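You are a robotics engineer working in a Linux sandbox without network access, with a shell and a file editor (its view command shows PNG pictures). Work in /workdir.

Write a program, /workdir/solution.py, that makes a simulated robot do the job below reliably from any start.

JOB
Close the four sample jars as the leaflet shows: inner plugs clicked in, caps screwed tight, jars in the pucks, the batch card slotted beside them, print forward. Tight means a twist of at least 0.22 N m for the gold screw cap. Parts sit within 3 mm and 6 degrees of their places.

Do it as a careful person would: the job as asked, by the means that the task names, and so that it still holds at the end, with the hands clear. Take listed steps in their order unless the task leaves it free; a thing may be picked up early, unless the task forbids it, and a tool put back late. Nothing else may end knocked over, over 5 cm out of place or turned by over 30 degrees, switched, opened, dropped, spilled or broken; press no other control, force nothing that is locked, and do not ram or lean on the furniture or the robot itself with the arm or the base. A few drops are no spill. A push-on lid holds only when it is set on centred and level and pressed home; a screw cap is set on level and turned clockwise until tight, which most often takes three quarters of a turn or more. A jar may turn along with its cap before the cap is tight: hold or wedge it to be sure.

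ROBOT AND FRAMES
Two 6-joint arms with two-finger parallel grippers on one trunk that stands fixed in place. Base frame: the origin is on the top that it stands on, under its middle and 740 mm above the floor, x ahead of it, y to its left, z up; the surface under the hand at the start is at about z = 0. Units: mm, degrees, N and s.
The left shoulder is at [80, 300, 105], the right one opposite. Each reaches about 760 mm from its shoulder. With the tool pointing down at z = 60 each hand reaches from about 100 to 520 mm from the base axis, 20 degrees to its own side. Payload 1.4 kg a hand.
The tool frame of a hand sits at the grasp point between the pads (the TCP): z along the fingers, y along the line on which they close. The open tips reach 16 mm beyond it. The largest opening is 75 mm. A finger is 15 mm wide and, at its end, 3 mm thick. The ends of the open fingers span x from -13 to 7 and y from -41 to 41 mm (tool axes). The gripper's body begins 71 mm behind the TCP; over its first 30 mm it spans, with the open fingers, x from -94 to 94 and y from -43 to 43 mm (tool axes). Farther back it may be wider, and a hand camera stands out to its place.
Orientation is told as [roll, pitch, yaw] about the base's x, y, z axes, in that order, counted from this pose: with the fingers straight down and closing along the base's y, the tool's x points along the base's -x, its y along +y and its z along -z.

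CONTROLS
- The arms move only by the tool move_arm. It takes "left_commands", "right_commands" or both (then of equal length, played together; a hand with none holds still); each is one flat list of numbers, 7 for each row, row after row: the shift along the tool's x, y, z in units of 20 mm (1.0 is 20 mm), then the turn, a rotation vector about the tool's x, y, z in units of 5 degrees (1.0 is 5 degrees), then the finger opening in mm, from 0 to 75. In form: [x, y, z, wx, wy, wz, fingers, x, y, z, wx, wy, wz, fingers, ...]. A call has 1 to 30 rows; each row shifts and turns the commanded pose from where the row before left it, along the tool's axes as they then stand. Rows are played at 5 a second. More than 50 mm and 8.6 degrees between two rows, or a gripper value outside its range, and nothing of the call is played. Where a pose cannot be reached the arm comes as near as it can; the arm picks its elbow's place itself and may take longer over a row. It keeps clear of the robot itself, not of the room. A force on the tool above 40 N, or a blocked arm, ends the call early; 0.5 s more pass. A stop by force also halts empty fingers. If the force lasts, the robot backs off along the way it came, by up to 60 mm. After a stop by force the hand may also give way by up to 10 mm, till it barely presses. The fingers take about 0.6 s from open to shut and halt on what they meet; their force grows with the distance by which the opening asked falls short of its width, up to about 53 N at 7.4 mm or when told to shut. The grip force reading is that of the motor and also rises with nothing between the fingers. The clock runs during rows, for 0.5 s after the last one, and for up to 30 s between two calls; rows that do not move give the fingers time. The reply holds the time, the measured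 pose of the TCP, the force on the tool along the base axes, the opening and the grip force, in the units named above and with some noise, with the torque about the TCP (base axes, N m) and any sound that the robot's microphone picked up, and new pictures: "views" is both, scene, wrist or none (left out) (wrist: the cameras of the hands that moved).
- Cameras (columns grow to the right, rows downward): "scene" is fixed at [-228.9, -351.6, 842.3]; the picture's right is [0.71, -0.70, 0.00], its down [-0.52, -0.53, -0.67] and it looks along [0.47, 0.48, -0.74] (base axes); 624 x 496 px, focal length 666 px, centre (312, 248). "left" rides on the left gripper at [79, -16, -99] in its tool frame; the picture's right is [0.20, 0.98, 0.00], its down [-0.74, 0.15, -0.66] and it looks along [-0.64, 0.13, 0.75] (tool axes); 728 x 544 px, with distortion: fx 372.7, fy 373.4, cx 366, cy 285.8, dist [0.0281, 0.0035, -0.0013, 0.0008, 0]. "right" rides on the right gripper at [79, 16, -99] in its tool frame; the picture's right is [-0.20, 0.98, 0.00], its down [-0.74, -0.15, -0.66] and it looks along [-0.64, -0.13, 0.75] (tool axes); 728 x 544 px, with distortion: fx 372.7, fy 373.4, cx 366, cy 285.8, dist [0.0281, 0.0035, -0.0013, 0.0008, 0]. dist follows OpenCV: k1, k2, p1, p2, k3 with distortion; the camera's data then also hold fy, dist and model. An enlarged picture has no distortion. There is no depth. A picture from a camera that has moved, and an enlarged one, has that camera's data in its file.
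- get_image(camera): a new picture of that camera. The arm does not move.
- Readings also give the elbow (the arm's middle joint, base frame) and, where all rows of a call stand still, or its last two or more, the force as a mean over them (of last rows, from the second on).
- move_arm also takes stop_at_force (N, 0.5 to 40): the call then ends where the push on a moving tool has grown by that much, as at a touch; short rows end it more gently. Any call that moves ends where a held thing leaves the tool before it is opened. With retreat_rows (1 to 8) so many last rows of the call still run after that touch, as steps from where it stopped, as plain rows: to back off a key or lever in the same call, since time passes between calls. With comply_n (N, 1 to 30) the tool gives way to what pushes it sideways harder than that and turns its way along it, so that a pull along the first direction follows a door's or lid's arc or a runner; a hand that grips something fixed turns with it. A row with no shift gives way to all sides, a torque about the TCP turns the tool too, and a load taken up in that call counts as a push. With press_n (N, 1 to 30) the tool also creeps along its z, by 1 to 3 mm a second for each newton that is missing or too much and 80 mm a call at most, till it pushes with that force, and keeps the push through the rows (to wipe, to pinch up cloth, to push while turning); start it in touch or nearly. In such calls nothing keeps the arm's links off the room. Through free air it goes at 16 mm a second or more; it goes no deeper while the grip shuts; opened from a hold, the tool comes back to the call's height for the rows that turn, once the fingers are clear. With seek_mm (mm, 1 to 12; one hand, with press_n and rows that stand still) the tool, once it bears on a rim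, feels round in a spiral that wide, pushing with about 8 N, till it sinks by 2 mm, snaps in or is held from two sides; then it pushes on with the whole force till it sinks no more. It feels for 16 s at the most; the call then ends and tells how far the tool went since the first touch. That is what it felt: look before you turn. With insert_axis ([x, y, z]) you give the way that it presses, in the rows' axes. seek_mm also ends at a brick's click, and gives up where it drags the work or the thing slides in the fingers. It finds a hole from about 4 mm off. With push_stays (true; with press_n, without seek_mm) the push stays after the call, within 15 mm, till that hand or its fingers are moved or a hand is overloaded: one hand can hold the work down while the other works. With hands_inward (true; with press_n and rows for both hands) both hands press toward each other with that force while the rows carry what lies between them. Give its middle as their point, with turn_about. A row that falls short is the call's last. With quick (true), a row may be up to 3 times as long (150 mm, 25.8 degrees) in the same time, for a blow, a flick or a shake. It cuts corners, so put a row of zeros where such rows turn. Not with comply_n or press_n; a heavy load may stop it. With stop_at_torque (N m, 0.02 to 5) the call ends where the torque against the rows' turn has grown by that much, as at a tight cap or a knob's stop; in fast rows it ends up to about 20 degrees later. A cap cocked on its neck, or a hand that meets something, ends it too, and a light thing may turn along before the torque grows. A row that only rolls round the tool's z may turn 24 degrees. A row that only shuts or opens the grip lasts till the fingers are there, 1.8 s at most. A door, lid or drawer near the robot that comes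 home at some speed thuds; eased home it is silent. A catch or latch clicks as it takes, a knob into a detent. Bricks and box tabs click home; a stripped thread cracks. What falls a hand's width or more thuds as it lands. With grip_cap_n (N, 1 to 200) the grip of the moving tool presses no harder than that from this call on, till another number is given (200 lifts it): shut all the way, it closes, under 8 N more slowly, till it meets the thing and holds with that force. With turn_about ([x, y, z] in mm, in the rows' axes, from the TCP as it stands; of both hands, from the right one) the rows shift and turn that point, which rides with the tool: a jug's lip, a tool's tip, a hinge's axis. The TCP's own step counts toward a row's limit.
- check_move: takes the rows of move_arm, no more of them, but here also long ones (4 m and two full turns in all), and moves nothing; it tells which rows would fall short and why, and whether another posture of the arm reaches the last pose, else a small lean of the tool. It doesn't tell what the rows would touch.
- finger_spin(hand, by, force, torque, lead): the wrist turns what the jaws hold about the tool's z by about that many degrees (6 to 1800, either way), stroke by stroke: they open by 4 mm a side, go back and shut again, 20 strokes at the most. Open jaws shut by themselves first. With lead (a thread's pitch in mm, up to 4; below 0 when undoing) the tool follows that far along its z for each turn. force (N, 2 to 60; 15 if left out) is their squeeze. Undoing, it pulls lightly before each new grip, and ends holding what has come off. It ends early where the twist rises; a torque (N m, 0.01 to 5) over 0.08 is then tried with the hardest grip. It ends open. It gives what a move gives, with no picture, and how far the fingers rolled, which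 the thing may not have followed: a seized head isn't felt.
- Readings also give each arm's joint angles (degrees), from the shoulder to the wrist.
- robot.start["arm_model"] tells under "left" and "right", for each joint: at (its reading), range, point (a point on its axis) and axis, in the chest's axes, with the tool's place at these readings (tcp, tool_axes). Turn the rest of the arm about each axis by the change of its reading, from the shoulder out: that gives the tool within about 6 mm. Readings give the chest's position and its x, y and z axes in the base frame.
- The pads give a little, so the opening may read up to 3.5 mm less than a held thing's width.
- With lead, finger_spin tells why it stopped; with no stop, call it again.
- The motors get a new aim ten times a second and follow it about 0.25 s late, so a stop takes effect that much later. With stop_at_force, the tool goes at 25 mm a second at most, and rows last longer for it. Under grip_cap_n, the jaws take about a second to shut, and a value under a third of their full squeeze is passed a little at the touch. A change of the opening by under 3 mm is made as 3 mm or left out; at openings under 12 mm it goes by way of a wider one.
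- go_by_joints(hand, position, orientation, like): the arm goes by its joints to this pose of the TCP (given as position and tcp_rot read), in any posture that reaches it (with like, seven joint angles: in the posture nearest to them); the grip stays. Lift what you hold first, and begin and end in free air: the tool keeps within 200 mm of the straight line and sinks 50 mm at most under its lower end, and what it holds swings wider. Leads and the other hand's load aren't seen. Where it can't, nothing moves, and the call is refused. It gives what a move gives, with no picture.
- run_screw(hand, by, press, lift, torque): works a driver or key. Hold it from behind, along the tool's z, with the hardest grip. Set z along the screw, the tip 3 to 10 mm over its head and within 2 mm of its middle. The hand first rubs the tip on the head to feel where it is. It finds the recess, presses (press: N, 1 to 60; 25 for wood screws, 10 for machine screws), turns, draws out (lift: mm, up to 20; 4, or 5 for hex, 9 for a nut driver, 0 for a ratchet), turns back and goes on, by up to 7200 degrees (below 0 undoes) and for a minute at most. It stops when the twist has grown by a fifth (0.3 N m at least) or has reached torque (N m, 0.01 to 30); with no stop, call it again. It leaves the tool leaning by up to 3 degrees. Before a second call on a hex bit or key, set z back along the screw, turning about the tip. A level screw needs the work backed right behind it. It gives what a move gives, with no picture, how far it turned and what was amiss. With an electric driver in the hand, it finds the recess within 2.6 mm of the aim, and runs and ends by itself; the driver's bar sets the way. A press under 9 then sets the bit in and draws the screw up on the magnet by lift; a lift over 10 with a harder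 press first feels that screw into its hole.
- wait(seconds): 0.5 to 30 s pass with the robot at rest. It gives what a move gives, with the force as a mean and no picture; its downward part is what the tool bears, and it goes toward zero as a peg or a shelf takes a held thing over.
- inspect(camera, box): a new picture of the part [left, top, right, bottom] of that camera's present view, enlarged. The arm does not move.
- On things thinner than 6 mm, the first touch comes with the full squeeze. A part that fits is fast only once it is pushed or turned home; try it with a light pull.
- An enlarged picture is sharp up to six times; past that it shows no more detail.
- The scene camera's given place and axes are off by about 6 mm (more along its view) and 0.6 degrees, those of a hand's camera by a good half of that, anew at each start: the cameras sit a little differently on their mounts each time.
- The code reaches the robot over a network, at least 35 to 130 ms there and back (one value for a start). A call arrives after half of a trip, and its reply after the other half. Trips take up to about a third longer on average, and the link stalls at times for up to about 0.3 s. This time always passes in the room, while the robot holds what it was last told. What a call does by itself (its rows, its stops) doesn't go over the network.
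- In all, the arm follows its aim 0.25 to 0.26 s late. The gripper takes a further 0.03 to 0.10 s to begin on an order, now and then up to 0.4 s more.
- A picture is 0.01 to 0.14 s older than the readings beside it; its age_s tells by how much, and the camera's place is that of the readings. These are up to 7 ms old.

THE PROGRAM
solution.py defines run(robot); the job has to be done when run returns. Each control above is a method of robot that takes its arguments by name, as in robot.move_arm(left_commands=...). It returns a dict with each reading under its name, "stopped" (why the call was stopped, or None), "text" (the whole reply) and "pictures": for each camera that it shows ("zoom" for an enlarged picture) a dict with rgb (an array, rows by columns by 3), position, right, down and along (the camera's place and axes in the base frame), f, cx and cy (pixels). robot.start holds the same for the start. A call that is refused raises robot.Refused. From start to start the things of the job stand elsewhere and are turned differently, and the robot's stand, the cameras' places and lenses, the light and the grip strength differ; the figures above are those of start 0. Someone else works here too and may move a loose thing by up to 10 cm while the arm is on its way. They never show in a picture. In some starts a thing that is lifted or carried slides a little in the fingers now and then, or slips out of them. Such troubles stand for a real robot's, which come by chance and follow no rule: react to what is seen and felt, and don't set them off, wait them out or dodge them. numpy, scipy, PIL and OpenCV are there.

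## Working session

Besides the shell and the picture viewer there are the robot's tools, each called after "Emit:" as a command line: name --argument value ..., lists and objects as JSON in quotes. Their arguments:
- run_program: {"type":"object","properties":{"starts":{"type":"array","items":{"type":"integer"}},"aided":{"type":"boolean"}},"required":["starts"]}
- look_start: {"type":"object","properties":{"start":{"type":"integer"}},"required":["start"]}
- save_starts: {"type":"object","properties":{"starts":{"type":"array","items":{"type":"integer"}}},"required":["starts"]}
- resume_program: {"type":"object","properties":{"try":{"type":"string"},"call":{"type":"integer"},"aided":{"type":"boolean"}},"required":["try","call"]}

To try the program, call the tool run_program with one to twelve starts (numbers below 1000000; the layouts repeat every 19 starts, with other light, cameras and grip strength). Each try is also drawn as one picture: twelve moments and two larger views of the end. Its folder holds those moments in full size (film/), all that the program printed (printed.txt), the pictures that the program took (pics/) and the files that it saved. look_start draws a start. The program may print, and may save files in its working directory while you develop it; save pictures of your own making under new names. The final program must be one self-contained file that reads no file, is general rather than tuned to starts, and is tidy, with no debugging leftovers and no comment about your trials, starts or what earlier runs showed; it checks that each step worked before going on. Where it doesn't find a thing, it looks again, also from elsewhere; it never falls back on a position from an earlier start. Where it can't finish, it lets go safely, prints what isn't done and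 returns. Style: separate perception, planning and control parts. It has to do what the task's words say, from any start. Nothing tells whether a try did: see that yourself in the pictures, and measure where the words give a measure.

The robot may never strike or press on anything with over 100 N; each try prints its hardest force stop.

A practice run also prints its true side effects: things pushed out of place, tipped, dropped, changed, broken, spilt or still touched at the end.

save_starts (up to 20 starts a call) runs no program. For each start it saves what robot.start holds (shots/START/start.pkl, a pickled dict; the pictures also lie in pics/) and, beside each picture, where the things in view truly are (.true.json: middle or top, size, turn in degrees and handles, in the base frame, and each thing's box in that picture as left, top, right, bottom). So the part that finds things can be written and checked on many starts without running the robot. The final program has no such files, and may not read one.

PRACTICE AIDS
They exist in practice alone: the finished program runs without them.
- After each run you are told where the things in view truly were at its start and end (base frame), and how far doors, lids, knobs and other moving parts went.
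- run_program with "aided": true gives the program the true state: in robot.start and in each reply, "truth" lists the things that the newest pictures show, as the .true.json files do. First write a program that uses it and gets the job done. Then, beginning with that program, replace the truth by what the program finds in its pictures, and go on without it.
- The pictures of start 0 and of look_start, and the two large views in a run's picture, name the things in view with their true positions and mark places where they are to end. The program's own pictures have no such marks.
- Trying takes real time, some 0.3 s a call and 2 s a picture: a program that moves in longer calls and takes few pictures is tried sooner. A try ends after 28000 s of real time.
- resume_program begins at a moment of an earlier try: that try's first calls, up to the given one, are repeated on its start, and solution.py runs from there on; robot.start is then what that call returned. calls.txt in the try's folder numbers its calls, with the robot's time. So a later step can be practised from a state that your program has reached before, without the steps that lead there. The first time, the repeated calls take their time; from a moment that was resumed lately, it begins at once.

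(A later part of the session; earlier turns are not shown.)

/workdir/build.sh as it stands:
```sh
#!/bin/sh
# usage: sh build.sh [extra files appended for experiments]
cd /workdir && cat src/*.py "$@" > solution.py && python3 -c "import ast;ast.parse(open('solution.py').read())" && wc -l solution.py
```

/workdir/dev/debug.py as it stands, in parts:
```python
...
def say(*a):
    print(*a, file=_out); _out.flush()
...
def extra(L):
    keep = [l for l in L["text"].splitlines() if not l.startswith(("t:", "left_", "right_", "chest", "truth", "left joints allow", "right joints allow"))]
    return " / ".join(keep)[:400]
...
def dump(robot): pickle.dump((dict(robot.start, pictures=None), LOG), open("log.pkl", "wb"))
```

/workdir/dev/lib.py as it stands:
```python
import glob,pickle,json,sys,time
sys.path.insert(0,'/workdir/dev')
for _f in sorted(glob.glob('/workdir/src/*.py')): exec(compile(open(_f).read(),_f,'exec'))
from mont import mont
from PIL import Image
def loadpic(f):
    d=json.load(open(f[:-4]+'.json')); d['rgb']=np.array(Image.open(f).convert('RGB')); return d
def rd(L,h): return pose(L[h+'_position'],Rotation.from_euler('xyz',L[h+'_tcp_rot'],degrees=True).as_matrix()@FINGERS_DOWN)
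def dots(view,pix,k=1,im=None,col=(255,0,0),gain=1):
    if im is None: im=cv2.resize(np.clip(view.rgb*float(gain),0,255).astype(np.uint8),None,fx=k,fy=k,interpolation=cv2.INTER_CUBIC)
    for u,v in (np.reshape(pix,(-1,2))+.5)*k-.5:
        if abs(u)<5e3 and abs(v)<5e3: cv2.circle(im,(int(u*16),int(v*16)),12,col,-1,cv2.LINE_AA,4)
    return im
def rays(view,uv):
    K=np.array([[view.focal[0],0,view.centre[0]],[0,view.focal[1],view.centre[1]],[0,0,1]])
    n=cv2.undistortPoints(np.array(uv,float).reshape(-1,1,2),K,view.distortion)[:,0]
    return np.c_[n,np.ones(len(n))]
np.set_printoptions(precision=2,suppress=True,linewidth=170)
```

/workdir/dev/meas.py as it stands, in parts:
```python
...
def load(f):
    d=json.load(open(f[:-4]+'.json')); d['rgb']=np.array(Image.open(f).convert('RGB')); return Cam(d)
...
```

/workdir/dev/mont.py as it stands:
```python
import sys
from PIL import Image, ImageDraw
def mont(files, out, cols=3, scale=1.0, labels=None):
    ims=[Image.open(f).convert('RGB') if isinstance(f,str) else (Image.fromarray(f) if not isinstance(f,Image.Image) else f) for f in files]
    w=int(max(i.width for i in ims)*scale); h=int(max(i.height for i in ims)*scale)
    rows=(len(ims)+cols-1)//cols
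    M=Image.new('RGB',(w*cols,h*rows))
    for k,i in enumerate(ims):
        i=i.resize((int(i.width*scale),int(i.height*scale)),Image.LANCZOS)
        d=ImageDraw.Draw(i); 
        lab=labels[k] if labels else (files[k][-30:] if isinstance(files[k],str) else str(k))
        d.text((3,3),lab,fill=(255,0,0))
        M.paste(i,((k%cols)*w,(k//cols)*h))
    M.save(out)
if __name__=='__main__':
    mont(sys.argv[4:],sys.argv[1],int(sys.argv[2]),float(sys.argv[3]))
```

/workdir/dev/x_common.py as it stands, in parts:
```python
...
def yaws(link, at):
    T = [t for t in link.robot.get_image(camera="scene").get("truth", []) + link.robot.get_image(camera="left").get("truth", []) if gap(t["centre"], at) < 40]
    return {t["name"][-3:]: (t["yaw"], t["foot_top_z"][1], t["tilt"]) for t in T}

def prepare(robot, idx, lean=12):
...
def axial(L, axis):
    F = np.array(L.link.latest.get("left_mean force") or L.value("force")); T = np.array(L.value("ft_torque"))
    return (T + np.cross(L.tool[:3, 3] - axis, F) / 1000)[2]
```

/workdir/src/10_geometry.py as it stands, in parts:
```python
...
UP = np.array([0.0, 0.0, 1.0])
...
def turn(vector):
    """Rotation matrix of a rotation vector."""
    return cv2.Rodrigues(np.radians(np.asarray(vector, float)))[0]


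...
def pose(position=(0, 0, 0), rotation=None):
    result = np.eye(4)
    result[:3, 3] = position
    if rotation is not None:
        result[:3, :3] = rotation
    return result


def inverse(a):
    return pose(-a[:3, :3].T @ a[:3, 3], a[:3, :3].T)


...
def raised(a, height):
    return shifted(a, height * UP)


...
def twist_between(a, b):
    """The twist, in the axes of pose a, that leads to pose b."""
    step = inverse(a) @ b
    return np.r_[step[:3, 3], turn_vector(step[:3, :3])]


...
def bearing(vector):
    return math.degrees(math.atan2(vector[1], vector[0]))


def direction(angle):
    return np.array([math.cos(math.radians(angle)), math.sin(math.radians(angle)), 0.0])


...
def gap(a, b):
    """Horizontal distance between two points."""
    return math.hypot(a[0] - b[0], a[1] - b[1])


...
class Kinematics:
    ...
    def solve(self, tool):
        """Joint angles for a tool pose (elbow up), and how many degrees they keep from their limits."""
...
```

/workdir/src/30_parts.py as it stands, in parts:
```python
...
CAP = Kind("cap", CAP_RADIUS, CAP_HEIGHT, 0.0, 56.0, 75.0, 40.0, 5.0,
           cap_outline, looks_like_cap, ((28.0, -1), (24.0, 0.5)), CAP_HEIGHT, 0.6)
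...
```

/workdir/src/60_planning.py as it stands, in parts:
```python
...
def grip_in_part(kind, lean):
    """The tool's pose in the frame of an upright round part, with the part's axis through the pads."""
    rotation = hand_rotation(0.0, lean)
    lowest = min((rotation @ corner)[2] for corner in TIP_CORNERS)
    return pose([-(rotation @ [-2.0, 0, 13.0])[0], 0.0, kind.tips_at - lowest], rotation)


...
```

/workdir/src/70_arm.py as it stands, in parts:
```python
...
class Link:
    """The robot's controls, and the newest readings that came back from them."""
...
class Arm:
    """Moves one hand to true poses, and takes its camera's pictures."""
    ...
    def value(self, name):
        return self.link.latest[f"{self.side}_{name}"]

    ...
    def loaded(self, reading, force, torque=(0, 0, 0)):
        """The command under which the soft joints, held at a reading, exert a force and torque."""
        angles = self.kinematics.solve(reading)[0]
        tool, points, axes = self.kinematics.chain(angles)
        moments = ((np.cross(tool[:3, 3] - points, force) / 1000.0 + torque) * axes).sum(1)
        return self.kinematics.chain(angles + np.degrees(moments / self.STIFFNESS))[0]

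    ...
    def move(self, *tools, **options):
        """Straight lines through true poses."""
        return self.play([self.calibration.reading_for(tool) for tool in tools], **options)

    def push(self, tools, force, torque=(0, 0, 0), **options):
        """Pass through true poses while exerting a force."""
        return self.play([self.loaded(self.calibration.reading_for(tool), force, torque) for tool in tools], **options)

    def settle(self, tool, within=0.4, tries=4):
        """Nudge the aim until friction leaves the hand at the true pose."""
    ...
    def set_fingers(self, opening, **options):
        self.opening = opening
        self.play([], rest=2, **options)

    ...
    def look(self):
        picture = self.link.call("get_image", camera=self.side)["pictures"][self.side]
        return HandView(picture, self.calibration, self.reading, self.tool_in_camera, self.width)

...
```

```bash
cd /workdir && cat > dev/t_log.py <<'E'
from lib import *
import sys
st,LOG=pickle.load(open(glob.glob(f'/workdir/runs/{sys.argv[1]}*/log.pkl')[0],'rb'))
for i,(c,a,r) in enumerate(LOG):
    if r.get('stopped'):
        for j in range(i-1,i+2):
            c,a,r=LOG[j]
            if c!='move_arm': continue
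            rows=np.array(a.get('left_commands') or a.get('right_commands')).reshape(-1,7)
            print(j,len(rows),rows[0],rows[:,:3].sum(0)*20,rows[:,3:6].sum(0)*5,r['t'],r['stopped'],r['left_position'],r['left_force'],r['left_joint angles'])
        print(LOG[i][2]['text'][:700])
E
cd dev; python3 t_log.py 012; python3 t_log.py 011
```

```text
308 15 [ 0.28  0.1   0.24 -0.15  0.26  0.04  0.  ] [70.82 20.45 85.12] [-11.17  19.69   2.74] 392.8 None [412.7, 245.0, 70.9] [-4.5, 3.9, 37.6] [8.5, 19.4, 0.0, 93.1, 58.4, 96.5, 29.0]
309 2 [ 0.01  0.   -0.    0.23  0.03  0.97  0.  ] [ 0.38  0.09 -0.05] [2.34 0.24 9.73] 393.4 stopped in row 1 (left hand): the arm was blocked; the commanded pose is now the measured one [417.9, 245.4, 80.5] [-0.1, 0.2, 2.3] [8.3, 18.2, 0.0, 92.6, 58.0, 96.6, 29.0]
310 2 [-0.11  0.04 -0.12  0.23 -0.12  0.99  0.  ] [-4.3   1.64 -4.91] [ 2.26 -1.22  9.95] 394.5 None [418.7, 246.4, 80.9] [2.6, -0.3, 3.8] [8.4, 18.1, 0.0, 92.7, 56.9, 94.7, 19.2]
t: 393.4
left_position: [417.9, 245.4, 80.5]
left_tcp_rot: [0.2, -13.0, 21.2]
left_force: [-0.1, 0.2, 2.3]
left_ft_torque: [0.02, -0.05, -0.01]
left_width: 54.7
left_finger_force: 51.1
left_joint angles: [8.3, 18.2, 0.0, 92.6, 58.0, 96.6, 29.0]
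left_elbow: [161.0, 285.0, 355.9]
right_position: [202.6, -441.5, 170.6]
right_tcp_rot: [-0.3, -10.6, -44.7]
right_force: [0.6, 0.2, 0.4]
right_ft_torque: [0.0, -0.01, -0.02]
right_width: 75.0
right_finger_force: 0.1
right_joint angles: [-44.6, -14.5, 0.0, 105.8, 78.1, 90.3, 0.1]
right_elbow: [27.0, -267.9, 360.9]
left joints allow a turn about the tool's z of: [150.0, -90.0]
chest position: [0.0, -0.0, 105.1]
chest axes: [[1.0, 0.0, 0.0], [0.0, 1.0, 
248 2 [0. 0. 0. 0. 0. 0. 0.] [0. 0. 0.] [0. 0. 0.] 327.9 None [416.1, 329.3, 78.9] [0.7, -1.4, 0.6] [-5.1, 18.0, 0.0, 93.2, 58.4, 96.5, 28.6]
249 19 [-0.33 -0.18  0.06  0.15 -0.26 -0.07  0.  ] [-114.05  -68.08   56.53] [ 14.11 -24.66  -6.57] 332.4 stopped in row 19 (left hand): the arm was blocked; the commanded pose is now the measured one [416.2, 330.1, 80.7] [1.4, -0.1, 0.6] [-5.3, 19.5, 0.0, 90.8, 61.0, 96.1, 28.2]
250 7 [-1.22 -0.73  0.18  0.62 -1.11 -0.05  0.  ] [-112.75  -68.79   47.97] [ 17.82 -27.51   9.54] 334.3 stopped in row 7 (left hand): the arm was blocked; the commanded pose is now the measured one [415.7, 330.4, 79.6] [0.7, -0.9, 2.0] [-5.2, 18.3, 0.0, 92.7, 58.6, 95.2, 23.3]
t: 332.4
left_position: [416.2, 330.1, 80.7]
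left_tcp_rot: [1.1, -10.6, 33.9]
left_force: [1.4, -0.1, 0.6]
left_ft_torque: [-0.08, 0.21, -0.04]
left_width: 54.5
left_finger_force: 50.7
left_joint angles: [-5.3, 19.5, 0.0, 90.8, 61.0, 96.1, 28.2]
left_elbow: [168.0, 310.2, 354.0]
right_position: [203.1, -441.6, 170.7]
right_tcp_rot: [-0.2, -10.4, -44.9]
right_force: [0.5, -0.2, 0.3]
right_ft_torque: [0.01, 0.02, -0.02]
right_width: 75.0
right_finger_force: 0.1
right_joint angles: [-44.6, -14.3, 0.0, 105.7, 78.2, 90.2, 0.2]
right_elbow: [27.8, -268.0, 360.9]
left joints allow a turn about the tool's z of: [150.0, -90.0]
chest position: [0.1, -0.0, 105.1]
chest axes: [[1.0, -0.0001, 0.0], [0.00
249 19 [-0.33 -0.18  0.06  0.15 -0.26 -0.07  0.  ] [-114.05  -68.08   56.53] [ 14.11 -24.66  -6.57] 332.4 stopped in row 19 (left hand): the arm was blocked; the commanded pose is now the measured one [416.2, 330.1, 80.7] [1.4, -0.1, 0.6] [-5.3, 19.5, 0.0, 90.8, 61.0, 96.1, 28.2]
250 7 [-1.22 -0.73  0.18  0.62 -1.11 -0.05  0.  ] [-112.75  -68.79   47.97] [ 17.82 -27.51   9.54] 334.3 stopped in row 7 (left hand): the arm was blocked; the commanded pose is now the measured one [415.7, 330.4, 79.6] [0.7, -0.9, 2.0] [-5.2, 18.3, 0.0, 92.7, 58.6, 95.2, 23.3]
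251 7 [-1.26 -0.64  0.17  0.52 -1.15  0.44  0.  ] [-122.13  -50.5    47.21] [ 15.17 -28.66  21.76] 336.3 stopped in row 7 (left hand): the arm was blocked; the commanded pose is now the measured one [415.2, 331.4, 80.3] [0.8, -1.2, 0.1] [-5.0, 18.4, 0.0, 92.5, 58.2, 92.4, 8.9]
t: 334.3
left_position: [415.7, 330.4, 79.6]
left_tcp_rot: [0.6, -11.7, 29.0]
left_force: [0.7, -0.9, 2.0]
left_ft_torque: [-0.03, 0.1, -0.04]
left_width: 54.5
left_finger_force: 51.4
left_joint angles: [-5.2, 18.3, 0.0, 92.7, 58.6, 95.2, 23.3]
left_elbow: [161.9, 309.1, 356.0]
right_position: [203.1, -441.6, 170.7]
right_tcp_rot: [-0.2, -10.4, -44.8]
right_force: [0.3, 0.0, -0.7]
right_ft_torque: [0.02, 0.01, 0.0]
right_width: 75.0
right_finger_force: 0.0
right_joint angles: [-44.6, -14.3, 0.0, 105.7, 78.2, 90.2, 0.2]
right_elbow: [27.8, -268.0, 360.9]
left joints allow a turn about the tool's z of: [150.0, -90.0]
chest position: [0.0, -0.0, 105.1]
chest axes: [[1.0, 0.0, 0.0], [0.0, 1.0, 0
250 7 [-1.22 -0.73  0.18  0.62 -1.11 -0.05  0.  ] [-112.75  -68.79   47.97] [ 17.82 -27.51   9.54] 334.3 stopped in row 7 (left hand): the arm was blocked; the commanded pose is now the measured one [415.7, 330.4, 79.6] [0.7, -0.9, 2.0] [-5.2, 18.3, 0.0, 92.7, 58.6, 95.2, 23.3]
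251 7 [-1.26 -0.64  0.17  0.52 -1.15  0.44  0.  ] [-122.13  -50.5    47.21] [ 15.17 -28.66  21.76] 336.3 stopped in row 7 (left hand): the arm was blocked; the commanded pose is now the measured one [415.2, 331.4, 80.3] [0.8, -1.2, 0.1] [-5.0, 18.4, 0.0, 92.5, 58.2, 92.4, 8.9]
252 7 [-1.35 -0.3   0.26  0.21 -1.2   0.56  0.  ] [-127.98  -14.96   54.19] [  7.63 -30.03  24.91] 338.2 stopped in row 7 (left hand): the arm was blocked; the commanded pose is now the measured one [419.2, 332.7, 80.2] [1.2, -0.8, 0.9] [-4.6, 18.3, 0.0, 92.6, 57.1, 90.1, -4.6]
t: 336.3
left_position: [415.2, 331.4, 80.3]
left_tcp_rot: [0.7, -11.2, 14.0]
left_force: [0.8, -1.2, 0.1]
left_ft_torque: [-0.01, 0.12, -0.02]
left_width: 54.5
left_finger_force: 51.1
left_joint angles: [-5.0, 18.4, 0.0, 92.5, 58.2, 92.4, 8.9]
left_elbow: [163.1, 309.0, 355.9]
right_position: [203.2, -441.6, 170.7]
right_tcp_rot: [-0.2, -10.4, -44.8]
right_force: [-0.9, 0.0, -1.4]
right_ft_torque: [0.01, 0.0, -0.01]
right_width: 75.0
right_finger_force: 0.0
right_joint angles: [-44.6, -14.3, 0.0, 105.7, 78.2, 90.2, 0.2]
right_elbow: [27.8, -268.0, 360.9]
left joints allow a turn about the tool's z of: [130.0, -110.0]
chest position: [0.1, -0.0, 105.1]
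chest axes: [[1.0, -0.0001, 0.0], [0.00
251 7 [-1.26 -0.64  0.17  0.52 -1.15  0.44  0.  ] [-122.13  -50.5    47.21] [ 15.17 -28.66  21.76] 336.3 stopped in row 7 (left hand): the arm was blocked; the commanded pose is now the measured one [415.2, 331.4, 80.3] [0.8, -1.2, 0.1] [-5.0, 18.4, 0.0, 92.5, 58.2, 92.4, 8.9]
252 7 [-1.35 -0.3   0.26  0.21 -1.2   0.56  0.  ] [-127.98  -14.96   54.19] [  7.63 -30.03  24.91] 338.2 stopped in row 7 (left hand): the arm was blocked; the commanded pose is now the measured one [419.2, 332.7, 80.2] [1.2, -0.8, 0.9] [-4.6, 18.3, 0.0, 92.6, 57.1, 90.1, -4.6]
253 7 [-1.41  0.06  0.24 -0.08 -1.2   0.72  0.  ] [-130.11   22.72   52.6 ] [  0.18 -30.18  28.73] 340.1 stopped in row 7 (left hand): the arm was blocked; the commanded pose is now the measured one [454.4, 326.4, 88.9] [2.1, 1.0, -0.7] [-4.1, 18.4, 0.0, 91.2, 51.1, 84.2, -20.2]
t: 338.2
left_position: [419.2, 332.7, 80.2]
left_tcp_rot: [1.0, -12.0, -0.1]
left_force: [1.2, -0.8, 0.9]
left_ft_torque: [-0.03, 0.1, 0.0]
left_width: 54.5
left_finger_force: 51.1
left_joint angles: [-4.6, 18.3, 0.0, 92.6, 57.1, 90.1, -4.6]
left_elbow: [162.9, 307.9, 355.9]
right_position: [203.1, -441.6, 170.7]
right_tcp_rot: [-0.2, -10.4, -44.8]
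right_force: [0.5, 0.1, 0.0]
right_ft_torque: [0.02, -0.01, -0.04]
right_width: 75.0
right_finger_force: 0.1
right_joint angles: [-44.6, -14.3, 0.0, 105.7, 78.2, 90.2, 0.2]
right_elbow: [27.8, -268.0, 360.9]
left joints allow a turn about the tool's z of: [110.0, -130.0]
chest position: [0.1, -0.0, 105.1]
chest axes: [[1.0, -0.0001, 0.0], [0.0001
252 7 [-1.35 -0.3   0.26  0.21 -1.2   0.56  0.  ] [-127.98  -14.96   54.19] [  7.63 -30.03  24.91] 338.2 stopped in row 7 (left hand): the arm was blocked; the commanded pose is now the measured one [419.2, 332.7, 80.2] [1.2, -0.8, 0.9] [-4.6, 18.3, 0.0, 92.6, 57.1, 90.1, -4.6]
253 7 [-1.41  0.06  0.24 -0.08 -1.2   0.72  0.  ] [-130.11   22.72   52.6 ] [  0.18 -30.18  28.73] 340.1 stopped in row 7 (left hand): the arm was blocked; the commanded pose is now the measured one [454.4, 326.4, 88.9] [2.1, 1.0, -0.7] [-4.1, 18.4, 0.0, 91.2, 51.1, 84.2, -20.2]
254 3 [ 0.45  0.1  -0.    0.06  0.41  0.6   0.  ] [27.09  4.57  0.79] [0.93 6.2  9.06] 341.4 None [427.6, 334.8, 73.3] [3.0, -1.7, 0.6] [-4.4, 19.6, 0.0, 92.4, 56.5, 84.8, -30.0]
t: 340.1
left_position: [454.4, 326.4, 88.9]
left_tcp_rot: [1.5, -20.1, -17.4]
left_force: [2.1, 1.0, -0.7]
left_ft_torque: [-0.04, -0.06, -0.06]
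left_width: 55.1
left_finger_force: 50.7
left_joint angles: [-4.1, 18.4, 0.0, 91.2, 51.1, 84.2, -20.2]
left_elbow: [163.0, 306.9, 356.0]
right_position: [203.0, -441.8, 170.7]
right_tcp_rot: [-0.2, -10.4, -44.9]
right_force: [0.0, -0.3, -0.9]
right_ft_torque: [0.03, 0.0, 0.01]
right_width: 75.0
right_finger_force: 0.0
right_joint angles: [-44.7, -14.3, 0.0, 105.7, 78.2, 90.2, 0.2]
right_elbow: [27.8, -268.0, 360.9]
left joints allow a turn about the tool's z of: [100.0, -140.0]
chest position: [0.1, -0.0, 105.1]
chest axes: [[1.0, -0.0001, 0.0], [0
```

```bash
cd /workdir && cat > dev/t_load.py <<'E'
from lib import *
st=pickle.load(open('/workdir/shots/14/start.pkl','rb'))
class Rb: start=st
link=Link(Rb); L=Arm(link,'left'); K=L.kinematics
def lag(r,lean,N,lat,yaw=0):
    part=pose(K.base+[r,0,57],turn([0,0,yaw])); T=part@grip_in_part(CAP,lean)
    a,m=K.solve(T)
    if m<2: return None
    C=L.loaded(T,[lat,0,-N]); t=twist_between(T,C); b,m2=K.solve(C)
    return np.linalg.norm(t[:3]),np.linalg.norm(t[3:]),b-a,m2
for N,lat in ((43,0),(46,0),(20,15),(20,-15),(25,25)):
    for yaw in (30,0,-30): print(N,lat,yaw,lag(365,12,N,lat,yaw))
for r in (360,420,476):
  for ang in (0,15,25,35):
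    s=''
    for lean in (10,15,20,25,30,35,40):
        x=lag(r,lean,40*math.cos(math.radians(ang)),40*math.sin(math.radians(ang)))
        s+='     --    ' if x is None else f" {x[0]:4.0f}/{x[1]:2.0f}/{x[3]:2.0f}"
    print(r,f"{ang:2d}",s)
E
cd dev && python3 t_load.py
```

```text
43 0 30 (np.float64(104.79593313014566), np.float64(19.892880402805584), array([ 0.01, 10.5 ,  7.89,  1.47,  1.02,  0.01]), np.float64(27.747878392668838))
43 0 0 (np.float64(105.05144574971061), np.float64(20.07447170547609), array([ 0.01, 10.48,  7.92,  1.68, -0.  ,  0.01]), np.float64(29.274554735775837))
43 0 -30 (np.float64(104.7974711051069), np.float64(19.89096474818968), array([ 0.01, 10.5 ,  7.9 ,  1.47, -1.03,  0.01]), np.float64(27.752948828693036))
46 0 30 (np.float64(111.71325267693783), np.float64(21.280502757473577), array([ 0.01, 11.23,  8.44,  1.58,  1.09,  0.01]), np.float64(27.645459433411162))
46 0 0 (np.float64(111.97680110666441), np.float64(21.47478232418367), array([ 0.01, 11.21,  8.47,  1.79, -0.  ,  0.01]), np.float64(29.157911490420275))
46 0 -30 (np.float64(111.7147142646424), np.float64(21.278505467466676), array([ 0.01, 11.23,  8.45,  1.57, -1.1 ,  0.01]), np.float64(27.65059860814941))
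20 15 30 (np.float64(82.44207431471433), np.float64(15.339801992492882), array([ -0.02,   4.61,   0.71, -20.34,   0.46,   1.9 ]), np.float64(49.558080810427185))
20 15 0 (np.float64(81.03864749863703), np.float64(14.887072439102603), array([  0.01,   4.6 ,   0.72, -20.21,   0.  ,   0.01]), np.float64(51.160894334017826))
20 15 -30 (np.float64(82.44903777342769), np.float64(15.341423618908795), array([  0.03,   4.61,   0.71, -20.34,  -0.46,  -1.89]), np.float64(49.56270731061909))
20 -15 30 (np.float64(127.83433408554903), np.float64(33.754828327945425), array([ 0.03,  5.16,  6.63, 21.71,  0.48, -1.89]), np.float64(7.508401694804661))
20 -15 0 (np.float64(127.66581098055515), np.float64(33.564586086928465), array([ 0.01,  5.15,  6.64, 21.77, -0.  ,  0.01]), np.float64(9.176813400777405))
20 -15 -30 (np.float64(127.83160431440692), np.float64(33.753309740955004), array([-0.02,  5.16,  6.63, 21.71, -0.49,  1.9 ]), np.float64(7.512408073272127))
25 25 30 (np.float64(138.83027027976786), np.float64(29.386404453986984), array([ -0.04,   5.65,  -0.34, -34.18,   0.58,   3.16]), 59.959171455120625)
25 25 0 (np.float64(136.7236251111058), np.float64(28.703774054742322), array([  0.01,   5.64,  -0.34, -34.01,   0.  ,   0.01]), 60.45938067579071)
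25 25 -30 (np.float64(138.83702393165746), np.float64(29.38804813941764), array([  0.05,   5.65,  -0.34, -34.19,  -0.58,  -3.15]), 59.95800992857417)
360  0    92/16/29  106/22/31  124/27/33  146/32/34  168/38/37  191/43/39  215/47/37
360 15    81/ 1/44   75/ 4/45   79/10/47   91/15/49  108/20/51  129/26/45  152/31/39
360 25    98/12/53   81/ 8/55   68/ 2/57   63/ 3/59   69/ 8/54   84/13/47  103/19/41
360 35   126/24/61  107/19/64   87/15/66   68/10/62   54/ 5/56   48/ 1/49   54/ 6/43
420  0   112/18/22  123/24/26  139/29/29  159/34/32  181/39/35  203/44/38  226/49/42
420 15   103/ 1/37   98/ 6/40  101/12/43  111/17/46  126/22/49  145/27/52  167/33/52
420 25   111/11/42   96/ 6/50   86/ 1/53   84/ 5/56   89/10/59  102/15/61  119/20/54
420 35   130/22/41  112/17/50   94/13/58   78/ 8/65   67/ 3/68   65/ 2/63   72/ 7/56
476  0   132/20/ 9  141/25/17  156/31/22  175/36/26  195/41/30  217/46/35  240/51/39
476 15   127/ 3/13  123/ 8/29  125/13/36  133/19/41  147/24/45  165/29/49  185/34/53
476 25   130/ 9/11  117/ 4/28  109/ 1/40  107/ 6/50  112/11/54  124/17/58  140/22/62
476 35   140/20/10  122/15/26  106/11/38   93/ 6/48   85/ 1/57   85/ 4/65   92/ 9/70
```

```bash
cd /workdir && cat > dev/x6.py <<'E'


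def run(robot):
    link, scene, L, R, part, held = prepare(robot, 2, 14)
    axis = part[:3, 3]; out = direction(bearing(axis - L.kinematics.base)); say("r", gap(axis, L.kinematics.base))
    z = [0.0]
    P = lambda a, up=0: raised(part, z[0] + up) @ pose(rotation=turn([0, 0, a])) @ inverse(held)
    L.move(P(0, 3), P(0), stride=4)
    L.set_fingers(0, grip_cap_n=200)
    def stroke(fz, fx, span, step=10):
        F = -fz * UP + fx * out; T = []; Z = []; Fs = []
        ok = L.push([P(0)], F, stride=10, rest=1); t0 = axial(L, axis); say("   ramp", ok, round(t0, 2))
        a = 0
        for a in range(-step, -span - 1, -step):
            if not ok: break
            ok = L.push([P(b) for b in np.linspace(a + step - 5, a, step // 5)], F); T.append(axial(L, axis)); Z.append(twist_between(P(a), L.tool)); Fs.append(np.linalg.norm(L.value("force")))
        say(round(fz), round(fx), "T", np.array(T), "F", np.array(Fs).round(0), L.value("force"), "off", Z[-1].round(1) if Z else "", "w", L.width, extra(link.latest), yaws(link, axis))
        L.move(P(a), stride=10); say("   released off", twist_between(P(a), L.tool).round(1), yaws(link, axis)); L.set_fingers(70)
        L.move(*[P(b) for b in np.linspace(a, 0, 17)]); L.settle(P(0))
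    for n in range(3):
        stroke(7, 0, 120, 30); z[0] -= 0.7
        if n < 2: L.set_fingers(0)
    part = pose(axis + [0, 0, -2], turn([0, 0, bearing(out) + 20])); z[0] = 0; held = inverse(grip_in_part(CAP, 30))
    L.move(raised(L.tool, 15), P(0, 15), P(0), stride=10); L.settle(P(0))
    for F, ang in ((20, 30), (28, 30), (34, 30), (38, 30), (38, 35), (42, 30), (45, 30)):
        L.set_fingers(0)
        stroke(F * math.cos(math.radians(ang)), F * math.sin(math.radians(ang)), 40)
    L.set_fingers(75); L.move(raised(L.tool, 40), rest=1); L.look(); say(yaws(link, axis))
    dump(robot)
E
sh build.sh dev/debug.py dev/x_common.py dev/x6.py
```

```text
1290 solution.py
```

Emit:
run_program --starts '[0,10]' --aided true

```text
start 0: the program ran to its end; ended at 350 s after 313 calls; force stops 1, the hardest at 40 N; side effects: none; picture: runs/013_start0/film.png
truly, at the start (base frame, mm): sample jar middle [252.0, 96.0, 21.0], turned 75.0 degrees; sample jar middle [336.0, 122.0, 21.0], turned -65.0 degrees; sample jar middle [164.0, 10.0, 21.0], turned 106.0 degrees; sample jar middle [281.0, -8.0, 21.0], turned -142.0 degrees; batch card middle [479.0, -231.0, 47.0], turned -121.0 degrees; white inner plug middle [252.0, 378.0, 24.0], turned -96.0 degrees; gold screw cap middle [120.0, -80.0, 11.0], turned 8.0 degrees; white inner plug middle [244.0, 312.0, 24.0], turned -96.0 degrees; gold screw cap middle [196.0, -183.0, 11.0], turned -4.0 degrees; white inner plug middle [317.0, 370.0, 24.0], turned -96.0 degrees; gold screw cap middle [353.0, -156.0, 11.0], turned -110.0 degrees; white inner plug middle [310.0, 305.0, 24.0], turned -96.0 degrees; gold screw cap middle [384.0, -259.0, 11.0], turned 74.0 degrees; card stand middle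 [479.0, -231.0, 14.0], turned -121.0 degrees; plug board middle [281.0, 341.0, 10.0], turned -96.0 degrees; leaflet middle [628.0, 124.0, 133.0], turned -95.0 degrees
truly, at the end (base frame, mm): sample jar middle [421.0, 98.0, 51.0], turned 91.0 degrees; sample jar middle [336.0, 122.0, 21.0], turned -65.0 degrees; sample jar middle [164.0, 10.0, 21.0], turned 106.0 degrees; sample jar middle [281.0, -8.0, 21.0], turned -142.0 degrees; batch card middle [479.0, -231.0, 47.0], turned -121.0 degrees; white inner plug middle [252.0, 378.0, 24.0], turned -96.0 degrees; gold screw cap middle [421.0, 98.0, 68.0], turned -120.0 degrees; white inner plug middle [244.0, 312.0, 24.0], turned -96.0 degrees; white inner plug middle [317.0, 370.0, 24.0], turned -96.0 degrees; leaflet middle [628.0, 124.0, 133.0], turned -95.0 degrees; plug board middle [281.0, 341.0, 10.0], turned -96.0 degrees; card stand middle [479.0, -231.0, 14.0], turned -121.0 degrees

start 10: the program ran to its end; ended at 350 s after 300 calls; force stops 2, the hardest at 45 N; side effects: none; picture: runs/013_start10/film.png
truly, at the start (base frame, mm): sample jar middle [191.0, 123.0, 21.0], turned 95.0 degrees; sample jar middle [273.0, 122.0, 21.0], turned 90.0 degrees; sample jar middle [152.0, 19.0, 21.0], turned 18.0 degrees; sample jar middle [328.0, 0.0, 21.0], turned 158.0 degrees; batch card middle [434.0, -208.0, 47.0], turned -64.0 degrees; white inner plug middle [259.0, 414.0, 24.0], turned -106.0 degrees; gold screw cap middle [187.0, -81.0, 11.0], turned -13.0 degrees; white inner plug middle [241.0, 351.0, 24.0], turned -106.0 degrees; gold screw cap middle [190.0, -241.0, 11.0], turned -179.0 degrees; white inner plug middle [322.0, 396.0, 24.0], turned -106.0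 degrees; gold screw cap middle [288.0, -92.0, 11.0], turned -89.0 degrees; white inner plug middle [304.0, 333.0, 24.0], turned -106.0 degrees; gold screw cap middle [320.0, -239.0, 11.0], turned -46.0 degrees; card stand middle [434.0, -208.0, 14.0], turned -64.0 degrees; plug board middle [282.0, 374.0, 10.0], turned -106.0 degrees; leaflet middle [636.0, 56.0, 133.0], turned -83.0 degrees
truly, at the end (base frame, mm): sample jar middle [191.0, 123.0, 21.0], turned 95.0 degrees; sample jar middle [421.0, 98.0, 51.0], turned 121.0 degrees; sample jar middle [152.0, 19.0, 21.0], turned 18.0 degrees; sample jar middle [328.0, 0.0, 21.0], turned 158.0 degrees; batch card middle [434.0, -208.0, 47.0], turned -64.0 degrees; white inner plug middle [259.0, 414.0, 24.0], turned -106.0 degrees; gold screw cap middle [421.0, 98.0, 68.0], turned -129.0 degrees; white inner plug middle [241.0, 351.0, 24.0], turned -106.0 degrees; gold screw cap middle [190.0, -241.0, 11.0], turned -179.0 degrees; white inner plug middle [322.0, 396.0, 24.0], turned -106.0 degrees; gold screw cap middle [288.0, -92.0, 11.0], turned -89.0 degrees; gold screw cap middle [320.0, -239.0, 11.0], turned -46.0 degrees; leaflet middle [636.0, 56.0, 133.0], turned -83.0 degrees; plug board middle [282.0, 374.0, 10.0], turned -106.0 degrees; card stand middle [434.0, -208.0, 14.0], turned -64.0 degrees
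```

```bash
cd /workdir && cat runs/013*/dev.txt | cut -c1-420
```

```text
rack [421.16 139.07] plug(250,316) plug(315,307) plug(259,381) plug(325,372) jar(251,100) jar(161,17) jar(336,124) jar(277,-4) cap(114,-74) cap(189,-178) cap(346,-156)
snap at 30 [1.3, -0.8, 26.1]
r 413.30279587101546
   ramp True 0.01
7 0 T [0.05 0.09 0.01 0.07] F [8. 9. 7. 6.] [2.6, -0.8, 5.8] off [-2.7 -1.1  0.8  0.3 -0.4 -0.3] w 55.0  {'jar': (46.0, 71.0, 0), 'cap': (0.0, 80.0, 0), 'lug': (-143.0, 73.0, 0)}
   released off [-0.5 -0.3 -1.4  0.3 -0.1 -0. ] {'jar': (45.0, 72.0, 0), 'cap': (0.0, 81.0, 0)}
   ramp True -0.01
7 0 T [0.06 0.06 0.11 0.07] F [6. 4. 5. 5.] [-3.6, 1.0, 3.2] off [ 1.2 -0.6  2.3  0.4  0.6 -0.1] w 55.0  {'jar': (34.0, 72.0, 1), 'cap': (-120.0, 80.0, 1)}
   released off [ 1.  -0.   1.5  0.2  0.4 -0.1] {'jar': (34.0, 72.0, 1), 'cap': (-120.0, 80.0, 1)}
   ramp True -0.03
7 0 T [0.08 0.07 0.08 0.07] F [7. 7. 4. 6.] [-2.7, 0.3, 4.9] off [-0.3 -1.5  2.5  0.4 -0.2 -0.4] w 55.0  {'jar': (-51.0, 71.0, 0), 'cap': (121.0, 79.0, 0)}
   released off [-0.4 -1.4  1.5  0.5  0.1 -0. ] {'jar': (-52.0, 71.0, 0), 'cap': (120.0, 79.0, 0)}
   ramp True -0.06
17 10 T [0.28 0.22 0.31 0.22] F [18. 18. 18. 17.] [-9.1, 5.0, 14.0] off [-1.4 -0.6  2.7 -0.3 -0.3 -1.4] w 54.7  {'jar': (-78.0, 71.0, 0), 'cap': (82.0, 79.0, 0)}
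   released off [-0.9 -0.6 -0.4  0.1 -0.1 -0.4] {'jar': (-80.0, 72.0, 1), 'cap': (81.0, 80.0, 1)}
   ramp True -0.11
24 14 T [0.32 0.26 0.23 0.37] F [24. 24. 24. 25.] [-11.0, 5.0, 21.4] off [-1.1  0.9  4.  -0.5 -0.3 -1.6] w 55.0  {'jar': (-113.0, 71.0, 0), 'cap': (43.0, 79.0, 0)}
   released off [-1.5 -1.   1.6 -0.1 -0.4 -0.6] {'jar': (-114.0, 71.0, 0), 'cap': (42.0, 79.0, 0)}
   ramp True -0.11
29 17 T [0.31 0.36 0.44 0.34] F [28. 29. 28. 29.] [-13.9, 7.3, 24.6] off [ 2.7  0.4  8.5 -0.1  0.2 -1.7] w 54.7  {'jar': (-146.0, 71.0, 0), 'cap': (3.0, 79.0, 0)}
   released off [ 0.3 -0.4  1.6  0.2 -0.1 -0.4] {'jar': (-147.0, 72.0, 1), 'cap': (2.0, 79.0, 1)}
   ramp True 0.12
33 19 T [0.31 0.49 0.47 0.5 ] F [33. 34. 33. 34.] [-15.5, 7.6, 29.3] off [ 2.2  1.1  6.7 -0.5  0.2 -1.4] w 54.4  {'jar': (175.0, 71.0, 0), 'cap': (-37.0, 79.0, 0)}
   released off [ 0.5  0.2 -0.2 -0.  -0.2 -0.5] {'jar': (174.0, 72.0, 0), 'cap': (-38.0, 79.0, 1)}
   ramp True -0.06
31 22 T [0.49 0.32 0.37 0.46] F [32. 32. 32. 32.] [-14.1, 7.6, 28.0] off [-0.8  1.1  7.9  0.2 -0.6 -2.2] w 55.0  {'jar': (140.0, 71.0, 0), 'cap': (-71.0, 79.0, 0)}
   released off [-2.2  0.4  0.9  0.2 -0.8 -0.8] {'jar': (139.0, 72.0, 1), 'cap': (-73.0, 79.0, 1)}
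   ramp True 0.16
36 21 T [0.38 0.35 0.4  0.38] F [35. 37. 36. 34.] [-15.8, 8.2, 29.5] off [ 1.3 -0.1  8.4  0.  -0.4 -2.5] w 55.0  {'jar': (103.0, 71.0, 0), 'cap': (-109.0, 78.0, 0)}
   released off [-0.7 -0.5  0.9  0.6 -0.7 -0.6] {'jar': (100.0, 72.0, 0), 'cap': (-111.0, 79.0, 1)}
   ramp False -0.01
39 22 T [] F [] [0.0, 0.3, 0.7] off  w 54.7 stops so far: 1, the hardest at 40 N / stopped in row 10 (left hand): the force on the tool passed its limit at 40 N (the readings are from after the stop); the commanded pose is now the measured one {'jar': (100.0, 71.0, 0), 'cap': (-111.0, 79.0, 0)}
   released off [-1.1  0.6  1.7  0.1 -0.4 -0.7] {'jar': (91.0, 71.0, 0), 'cap': (-120.0, 79.0, 0)}
{'jar': (91.0, 71.0, 0), 'cap': (-120.0, 79.0, 0)}
rack [420.95 141.42] plug(248,358) plug(269,421) plug(332,401) plug(311,338) jar(192,132) jar(273,129) jar(149,29) jar(324,6) cap(181,-73) cap(281,-87) cap(178,-230)
snap at 25 [-1.1, 0.2, 22.6]
r 411.74792050763295
   ramp True 0.04
7 0 T [0.09 0.13 0.09 0.01] F [7. 6. 7. 9.] [3.5, -1.3, 7.9] off [-2.6 -0.8  0.5 -0.1 -0.3 -0.4] w 54.9  {'jar': (63.0, 71.0, 0), 'cap': (-30.0, 80.0, 0), 'lug': (-151.0, 73.0, 0)}
   released off [-2.  -1.2  0.3  0.  -0.4 -0.1] {'jar': (63.0, 71.0, 0), 'cap': (-31.0, 80.0, 0)}
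   ramp True 0.08
7 0 T [0.05 0.08 0.08 0.1 ] F [6. 6. 6. 5.] [-2.4, 0.9, 4.1] off [-0.1 -0.2  2.7  0.1 -0.1 -0.5] w 55.1  {'jar': (56.0, 71.0, 0), 'cap': (-150.0, 79.0, 0)}
   released off [ 0.8 -0.4  1.8  0.2 -0.  -0.3] {'jar': (56.0, 71.0, 0), 'cap': (-150.0, 79.0, 0)}
   ramp True 0.03
7 0 T [0.08 0.04 0.05 0.1 ] F [10.  6.  5.  6.] [0.1, -0.7, 6.4] off [ 0.4  0.8  3.   0.1 -0.1 -0.2] w 54.9  {'jar': (-37.0, 71.0, 0), 'cap': (89.0, 79.0, 0)}
   released off [-0.   0.4  2.   0.2 -0.1  0.2] {'jar': (-37.0, 71.0, 0), 'cap': (89.0, 79.0, 0)}
   ramp True -0.04
17 10 T [0.25 0.28 0.22 0.26] F [18. 17. 18. 18.] [-9.1, 4.0, 14.5] off [-1.1  1.   2.1 -0.4 -0.6 -0.7] w 54.7  {'jar': (-72.0, 71.0, 0), 'cap': (50.0, 79.0, 0)}
   released off [-0.2  0.5 -0.1 -0.  -0.4 -0.4] {'jar': (-73.0, 72.0, 1), 'cap': (49.0, 80.0, 1)}
   ramp True 0.01
24 14 T [0.38 0.22 0.4  0.25] F [27. 26. 27. 25.] [-11.6, 6.2, 21.8] off [ 0.2  0.8  2.5 -0.2 -0.6 -1.2] w 55.1  {'jar': (-105.0, 71.0, 0), 'cap': (11.0, 79.0, 0)}
   released off [ 0.9  0.3 -0.1  0.3 -0.4 -0.6] {'jar': (-105.0, 72.0, 0), 'cap': (10.0, 80.0, 0)}
   ramp True 0.09
29 17 T [0.38 0.37 0.39 0.34] F [30. 29. 30. 30.] [-17.4, 8.1, 22.9] off [ 3.7  1.   7.6  0.4  0.1 -1.5] w 54.7  {'jar': (-138.0, 71.0, 0), 'cap': (-28.0, 79.0, 0)}
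   released off [ 1.8  0.4  0.2  0.7 -0.2 -0.5] {'jar': (-139.0, 74.0, 1), 'cap': (-29.0, 81.0, 1)}
   ramp True 0.08
33 19 T [0.39 0.26 0.46 0.38] F [33. 35. 34. 34.] [-18.2, 9.4, 27.5] off [ 2.2  1.9  6.2 -0.5 -0.1 -1.3] w 54.7  {'jar': (-177.0, 72.0, 1), 'cap': (-67.0, 79.0, 1)}
   released off [ 0.7  1.4  0.7  0.5 -0.5 -0.5] {'jar': (-178.0, 72.0, 1), 'cap': (-68.0, 80.0, 1)}
   ramp True 0.03
31 22 T [0.36 0.41 0.39 0.53] F [34. 34. 35. 35.] [-17.1, 7.9, 29.6] off [ 0.1  1.8  5.4  0.1 -0.3 -1.3] w 55.1  {'jar': (143.0, 72.0, 1), 'cap': (-108.0, 79.0, 1)}
   released off [ 0.5  1.8  0.3  0.6 -0.5  0.1] {'jar': (141.0, 72.0, 1), 'cap': (-109.0, 79.0, 1)}
   ramp False -0.01
36 21 T [] F [] [-0.3, 0.5, -0.2] off  w 54.7 stops so far: 1, the hardest at 43 N / stopped in row 9 (left hand): the force on the tool passed its limit at 43 N (the readings are from after the stop); the commanded pose is now the measured one {'jar': (140.0, 73.0, 2), 'cap': (-111.0, 80.0, 2)}
   released off [-0.4  0.3 -0.4 -0.2  0.1 -0.4] {'jar': (131.0, 72.0, 1), 'cap': (-119.0, 80.0, 2)}
   ramp False -0.01
39 22 T [] F [] [0.1, 0.0, 1.0] off  w 54.7 stops so far: 2, the hardest at 45 N / stopped in row 10 (left hand): the force on the tool passed its limit at 45 N (the readings are from after the stop); the commanded pose is now the measured one {'jar': (130.0, 73.0, 2), 'cap': (-120.0, 81.0, 2)}
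   released off [-1.4 -0.9 -1.3 -0.1 -0.4 -0.3] {'jar': (121.0, 72.0, 1), 'cap': (-129.0, 79.0, 1)}
{'jar': (121.0, 71.0, 0), 'cap': (-129.0, 79.0, 0)}
```

```bash
cd /workdir
cat dev/racks.py; ls dev; python3 - <<'E'
import json,glob
for s in range(19):
    T=json.load(open(f'/workdir/shots/{s}/pics/000_scene.true.json'))
    T=T if isinstance(T,list) else T.get('things',T)
    print(s,[ (t['name'][-5:],*[round(x) for x in t['centre'][:2]],t['yaw']) for t in T if t['name'] in('batch card','leaflet','red tote','plug board')])
E
```

```text
from meas import *
from mont import mont
ims=[];out={}
for s in range(19):
    c=load(f'shots/{s}/pics/000_scene.png')
    xs=np.arange(300,600,2.);ys=np.arange(-350,650,2.); X,Y=np.meshgrid(xs,ys,indexing='ij')
    uv=c.proj(np.stack([X,Y,0*X+41],-1)).astype(np.float32); g=cv2.remap(c.gray,uv[...,0],uv[...,1],cv2.INTER_CUBIC)
    gx=cv2.Sobel(g,cv2.CV_32F,0,1)/8; gy=cv2.Sobel(g,cv2.CV_32F,1,0)/8; m=np.hypot(gx,gy)+3; gx/=m; gy/=m
    a,b=np.meshgrid(np.arange(-22,23)*2.,np.arange(-22,23)*2.,indexing='ij'); r=np.hypot(a,b)+1e-6
    k=(-np.exp(-.5*((r-37)/1.5)**2)+np.exp(-.5*((r-28)/1.5)**2)); k/=np.abs(k).sum()
    S=cv2.filter2D(gx,-1,k*a/r)+cv2.filter2D(gy,-1,k*b/r)
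    best=(-9,)
    for yaw in np.arange(-20,20.1,1):
        u=np.array([-np.sin(np.radians(yaw)),np.cos(np.radians(yaw))])*42
        T=sum(cv2.warpAffine(S,np.float32([[1,0,-j*u[1]],[0,1,-j*u[0]]]),S.shape[::-1]) for j in (-1.5,-.5,.5,1.5))
        i=np.unravel_index(T.argmax(),T.shape)
        if T[i]>best[0]: best=(T[i],xs[i[0]],ys[i[1]],yaw,u*2)
    P=np.array([np.array(best[1:3])+j*best[4] for j in (1.5,.5,-.5,-1.5,-2.5)])
    print(s,np.round(best[:4],2),'L',np.round(np.linalg.norm(P-[60,300],axis=1)),'R',np.round(np.linalg.norm(P-[60,-300],axis=1)))
    ims.append(draw(c,[circ([*p,41],36) for p in P[:4]]))
mont(ims,'v/a.png',5,0.55)
ba.py
ba2.py
base.py
cal.pkl
cover.py
debug.py
e1.py
e2.py
e3.py
fing.py
kin0.py
lib.py
meas.py
mont.py
prof.py
racks.py
slot.py
t_cal1.py
t_cal2.py
t_cal3.py
t_find.py
t_first.py
t_load.py
t_log.py
t_map.py
t_rack.py
t_stiff.py
tips.py
x1.py
x2.py
x3.py
x4.py
x5.py
x6.py
x_calib.py
x_common.py
x_survey.py
0 [(' card', 479, -231, -121.0), ('board', 281, 341, -96.0), ('aflet', 628, 124, -95.0)]
1 [(' card', 495, -6, -113.0), ('aflet', 662, 338, -96.0), ('board', 248, 521, -67.0)]
2 [(' card', 516, -274, -67.0), ('board', 230, 233, -90.0), ('aflet', 632, 48, -81.0)]
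3 [(' card', 426, -315, -83.0), ('board', 282, 257, -121.0), ('aflet', 640, -58, -105.0), (' tote', 700, 520, -86.0)]
4 [(' card', 475, -299, -67.0), ('board', 259, 226, -97.0), ('aflet', 625, 128, -72.0)]
5 [(' card', 500, -28, -115.0), ('aflet', 659, 280, -110.0), ('board', 262, 489, -82.0)]
6 [(' card', 429, -45, -80.0), ('aflet', 640, 380, -96.0), ('board', 316, 575, -110.0)]
7 [(' card', 437, -64, -100.0), ('board', 283, 498, -88.0), ('aflet', 661, 231, -84.0)]
8 [(' card', 384, -273, -69.0), ('board', 225, 304, -103.0), ('aflet', 570, 114, -82.0)]
9 [(' card', 454, -53, -55.0), ('aflet', 647, 343, -74.0), ('board', 289, 515, -101.0)]
10 [(' card', 434, -208, -64.0), ('board', 282, 374, -106.0), ('aflet', 636, 56, -83.0)]
11 [(' card', 453, -309, -126.0), ('board', 300, 274, -92.0), ('aflet', 668, -60, -88.0)]
12 [(' card', 537, -208, -75.0), ('board', 233, 340, -74.0), ('aflet', 642, 168, -97.0)]
13 [(' card', 450, -233, -112.0), ('board', 298, 357, -107.0), ('aflet', 649, 95, -89.0)]
14 [(' card', 514, -51, -92.0), ('board', 286, 478, -112.0)]
15 [(' card', 481, -341, -74.0), ('board', 287, 276, -89.0), ('aflet', 617, 83, -80.0), (' tote', 700, 520, -86.0)]
16 [(' card', 537, -290, -97.0), ('board', 225, 231, -90.0), ('aflet', 596, 0, -90.0), (' tote', 700, 520, -86.0)]
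17 [(' card', 459, -244, -112.0), ('board', 256, 295, -80.0), ('aflet', 661, 45, -85.0)]
18 [(' card', 541, -206, -96.0), ('board', 274, 309, -81.0), ('aflet', 652, 132, -110.0)]
```

```bash
cd /workdir && time PYTHONPATH=dev python3 dev/racks.py
```

```text
Traceback (most recent call last):
  File "/workdir/dev/racks.py", line 1, in <module>
    from meas import *
  File "/workdir/dev/meas.py", line 2, in <module>
    from base import *
  File "/workdir/dev/base.py", line 1, in <module>
    import numpy as np, cv2, pickle
ModuleNotFoundError: No module named 'cv2'

real	0m0.103s
user	0m0.148s
sys	0m0.019s
```

```bash
cd /workdir && time python3 dev/racks.py
```

```text
0 [  2.93 406.   146.     1.  ] L [345. 363. 398. 447. 505.] R [667. 598. 532. 473. 422.]
1 [  2.37 424.   342.     0.  ] L [401. 374. 364. 374. 401.] R [850. 775. 702. 631. 565.]
2 [  3.22 436.    52.     0.  ] L [395. 429. 475. 530. 593.] R [608. 545. 487. 439. 402.]
3 [  3.05 406.    54.     0.  ] L [366. 402. 450. 508. 572.] R [592. 526. 466. 414. 375.]
4 [  1.67 412.    56.     0.  ] L [371. 406. 454. 511. 574.] R [597. 531. 472. 420. 381.]
5 [  2.37 422.   300.     0.  ] L [383. 364. 364. 383. 419.] R [811. 737. 665. 596. 532.]
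6 [  1.95 420.   350.     0.  ] L [401. 372. 360. 368. 394.] R [855. 780. 707. 636. 569.]
7 [  2.67 422.   312.     0.  ] L [387. 366. 363. 380. 413.] R [822. 748. 675. 606. 541.]
8 [  1.22 388.   170.     0.  ] L [328. 340. 370. 416. 472.] R [680. 608. 539. 475. 419.]
9 [  1.76 422.   294.     0.  ] L [381. 364. 365. 385. 422.] R [806. 732. 660. 592. 528.]
10 [  1.66 394.   136.     0.  ] L [336. 356. 392. 442. 501.] R [654. 583. 517. 456. 403.]
11 [  1.98 400.   -22.     0.  ] L [392. 440. 498. 562. 631.] R [528. 467. 414. 372. 347.]
12 [  3.17 438.   146.     0.  ] L [379. 394. 426. 470. 525.] R [686. 617. 553. 495. 446.]
13 [  3.11 432.   158.     0.  ] L [372. 385. 415. 458. 512.] R [692. 623. 558. 499. 447.]
14 [  3.29 430.   286.     0.  ] L [387. 371. 374. 396. 433.] R [802. 729. 658. 590. 528.]
15 [  1.76 412.    42.     0.  ] L [376. 413. 462. 521. 586.] R [586. 521. 462. 413. 376.]
16 [  2.86 412.    46.     0.  ] L [375. 411. 460. 518. 582.] R [589. 524. 465. 415. 377.]
17 [  1.77 412.   148.     0.  ] L [353. 369. 402. 449. 505.] R [673. 603. 537. 477. 425.]
18 [  3.02 412.   128.     0.  ] L [355. 375. 412. 461. 519.] R [656. 587. 522. 464. 414.]
real	0m2.954s
user	0m2.966s
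sys	0m0.115s
```

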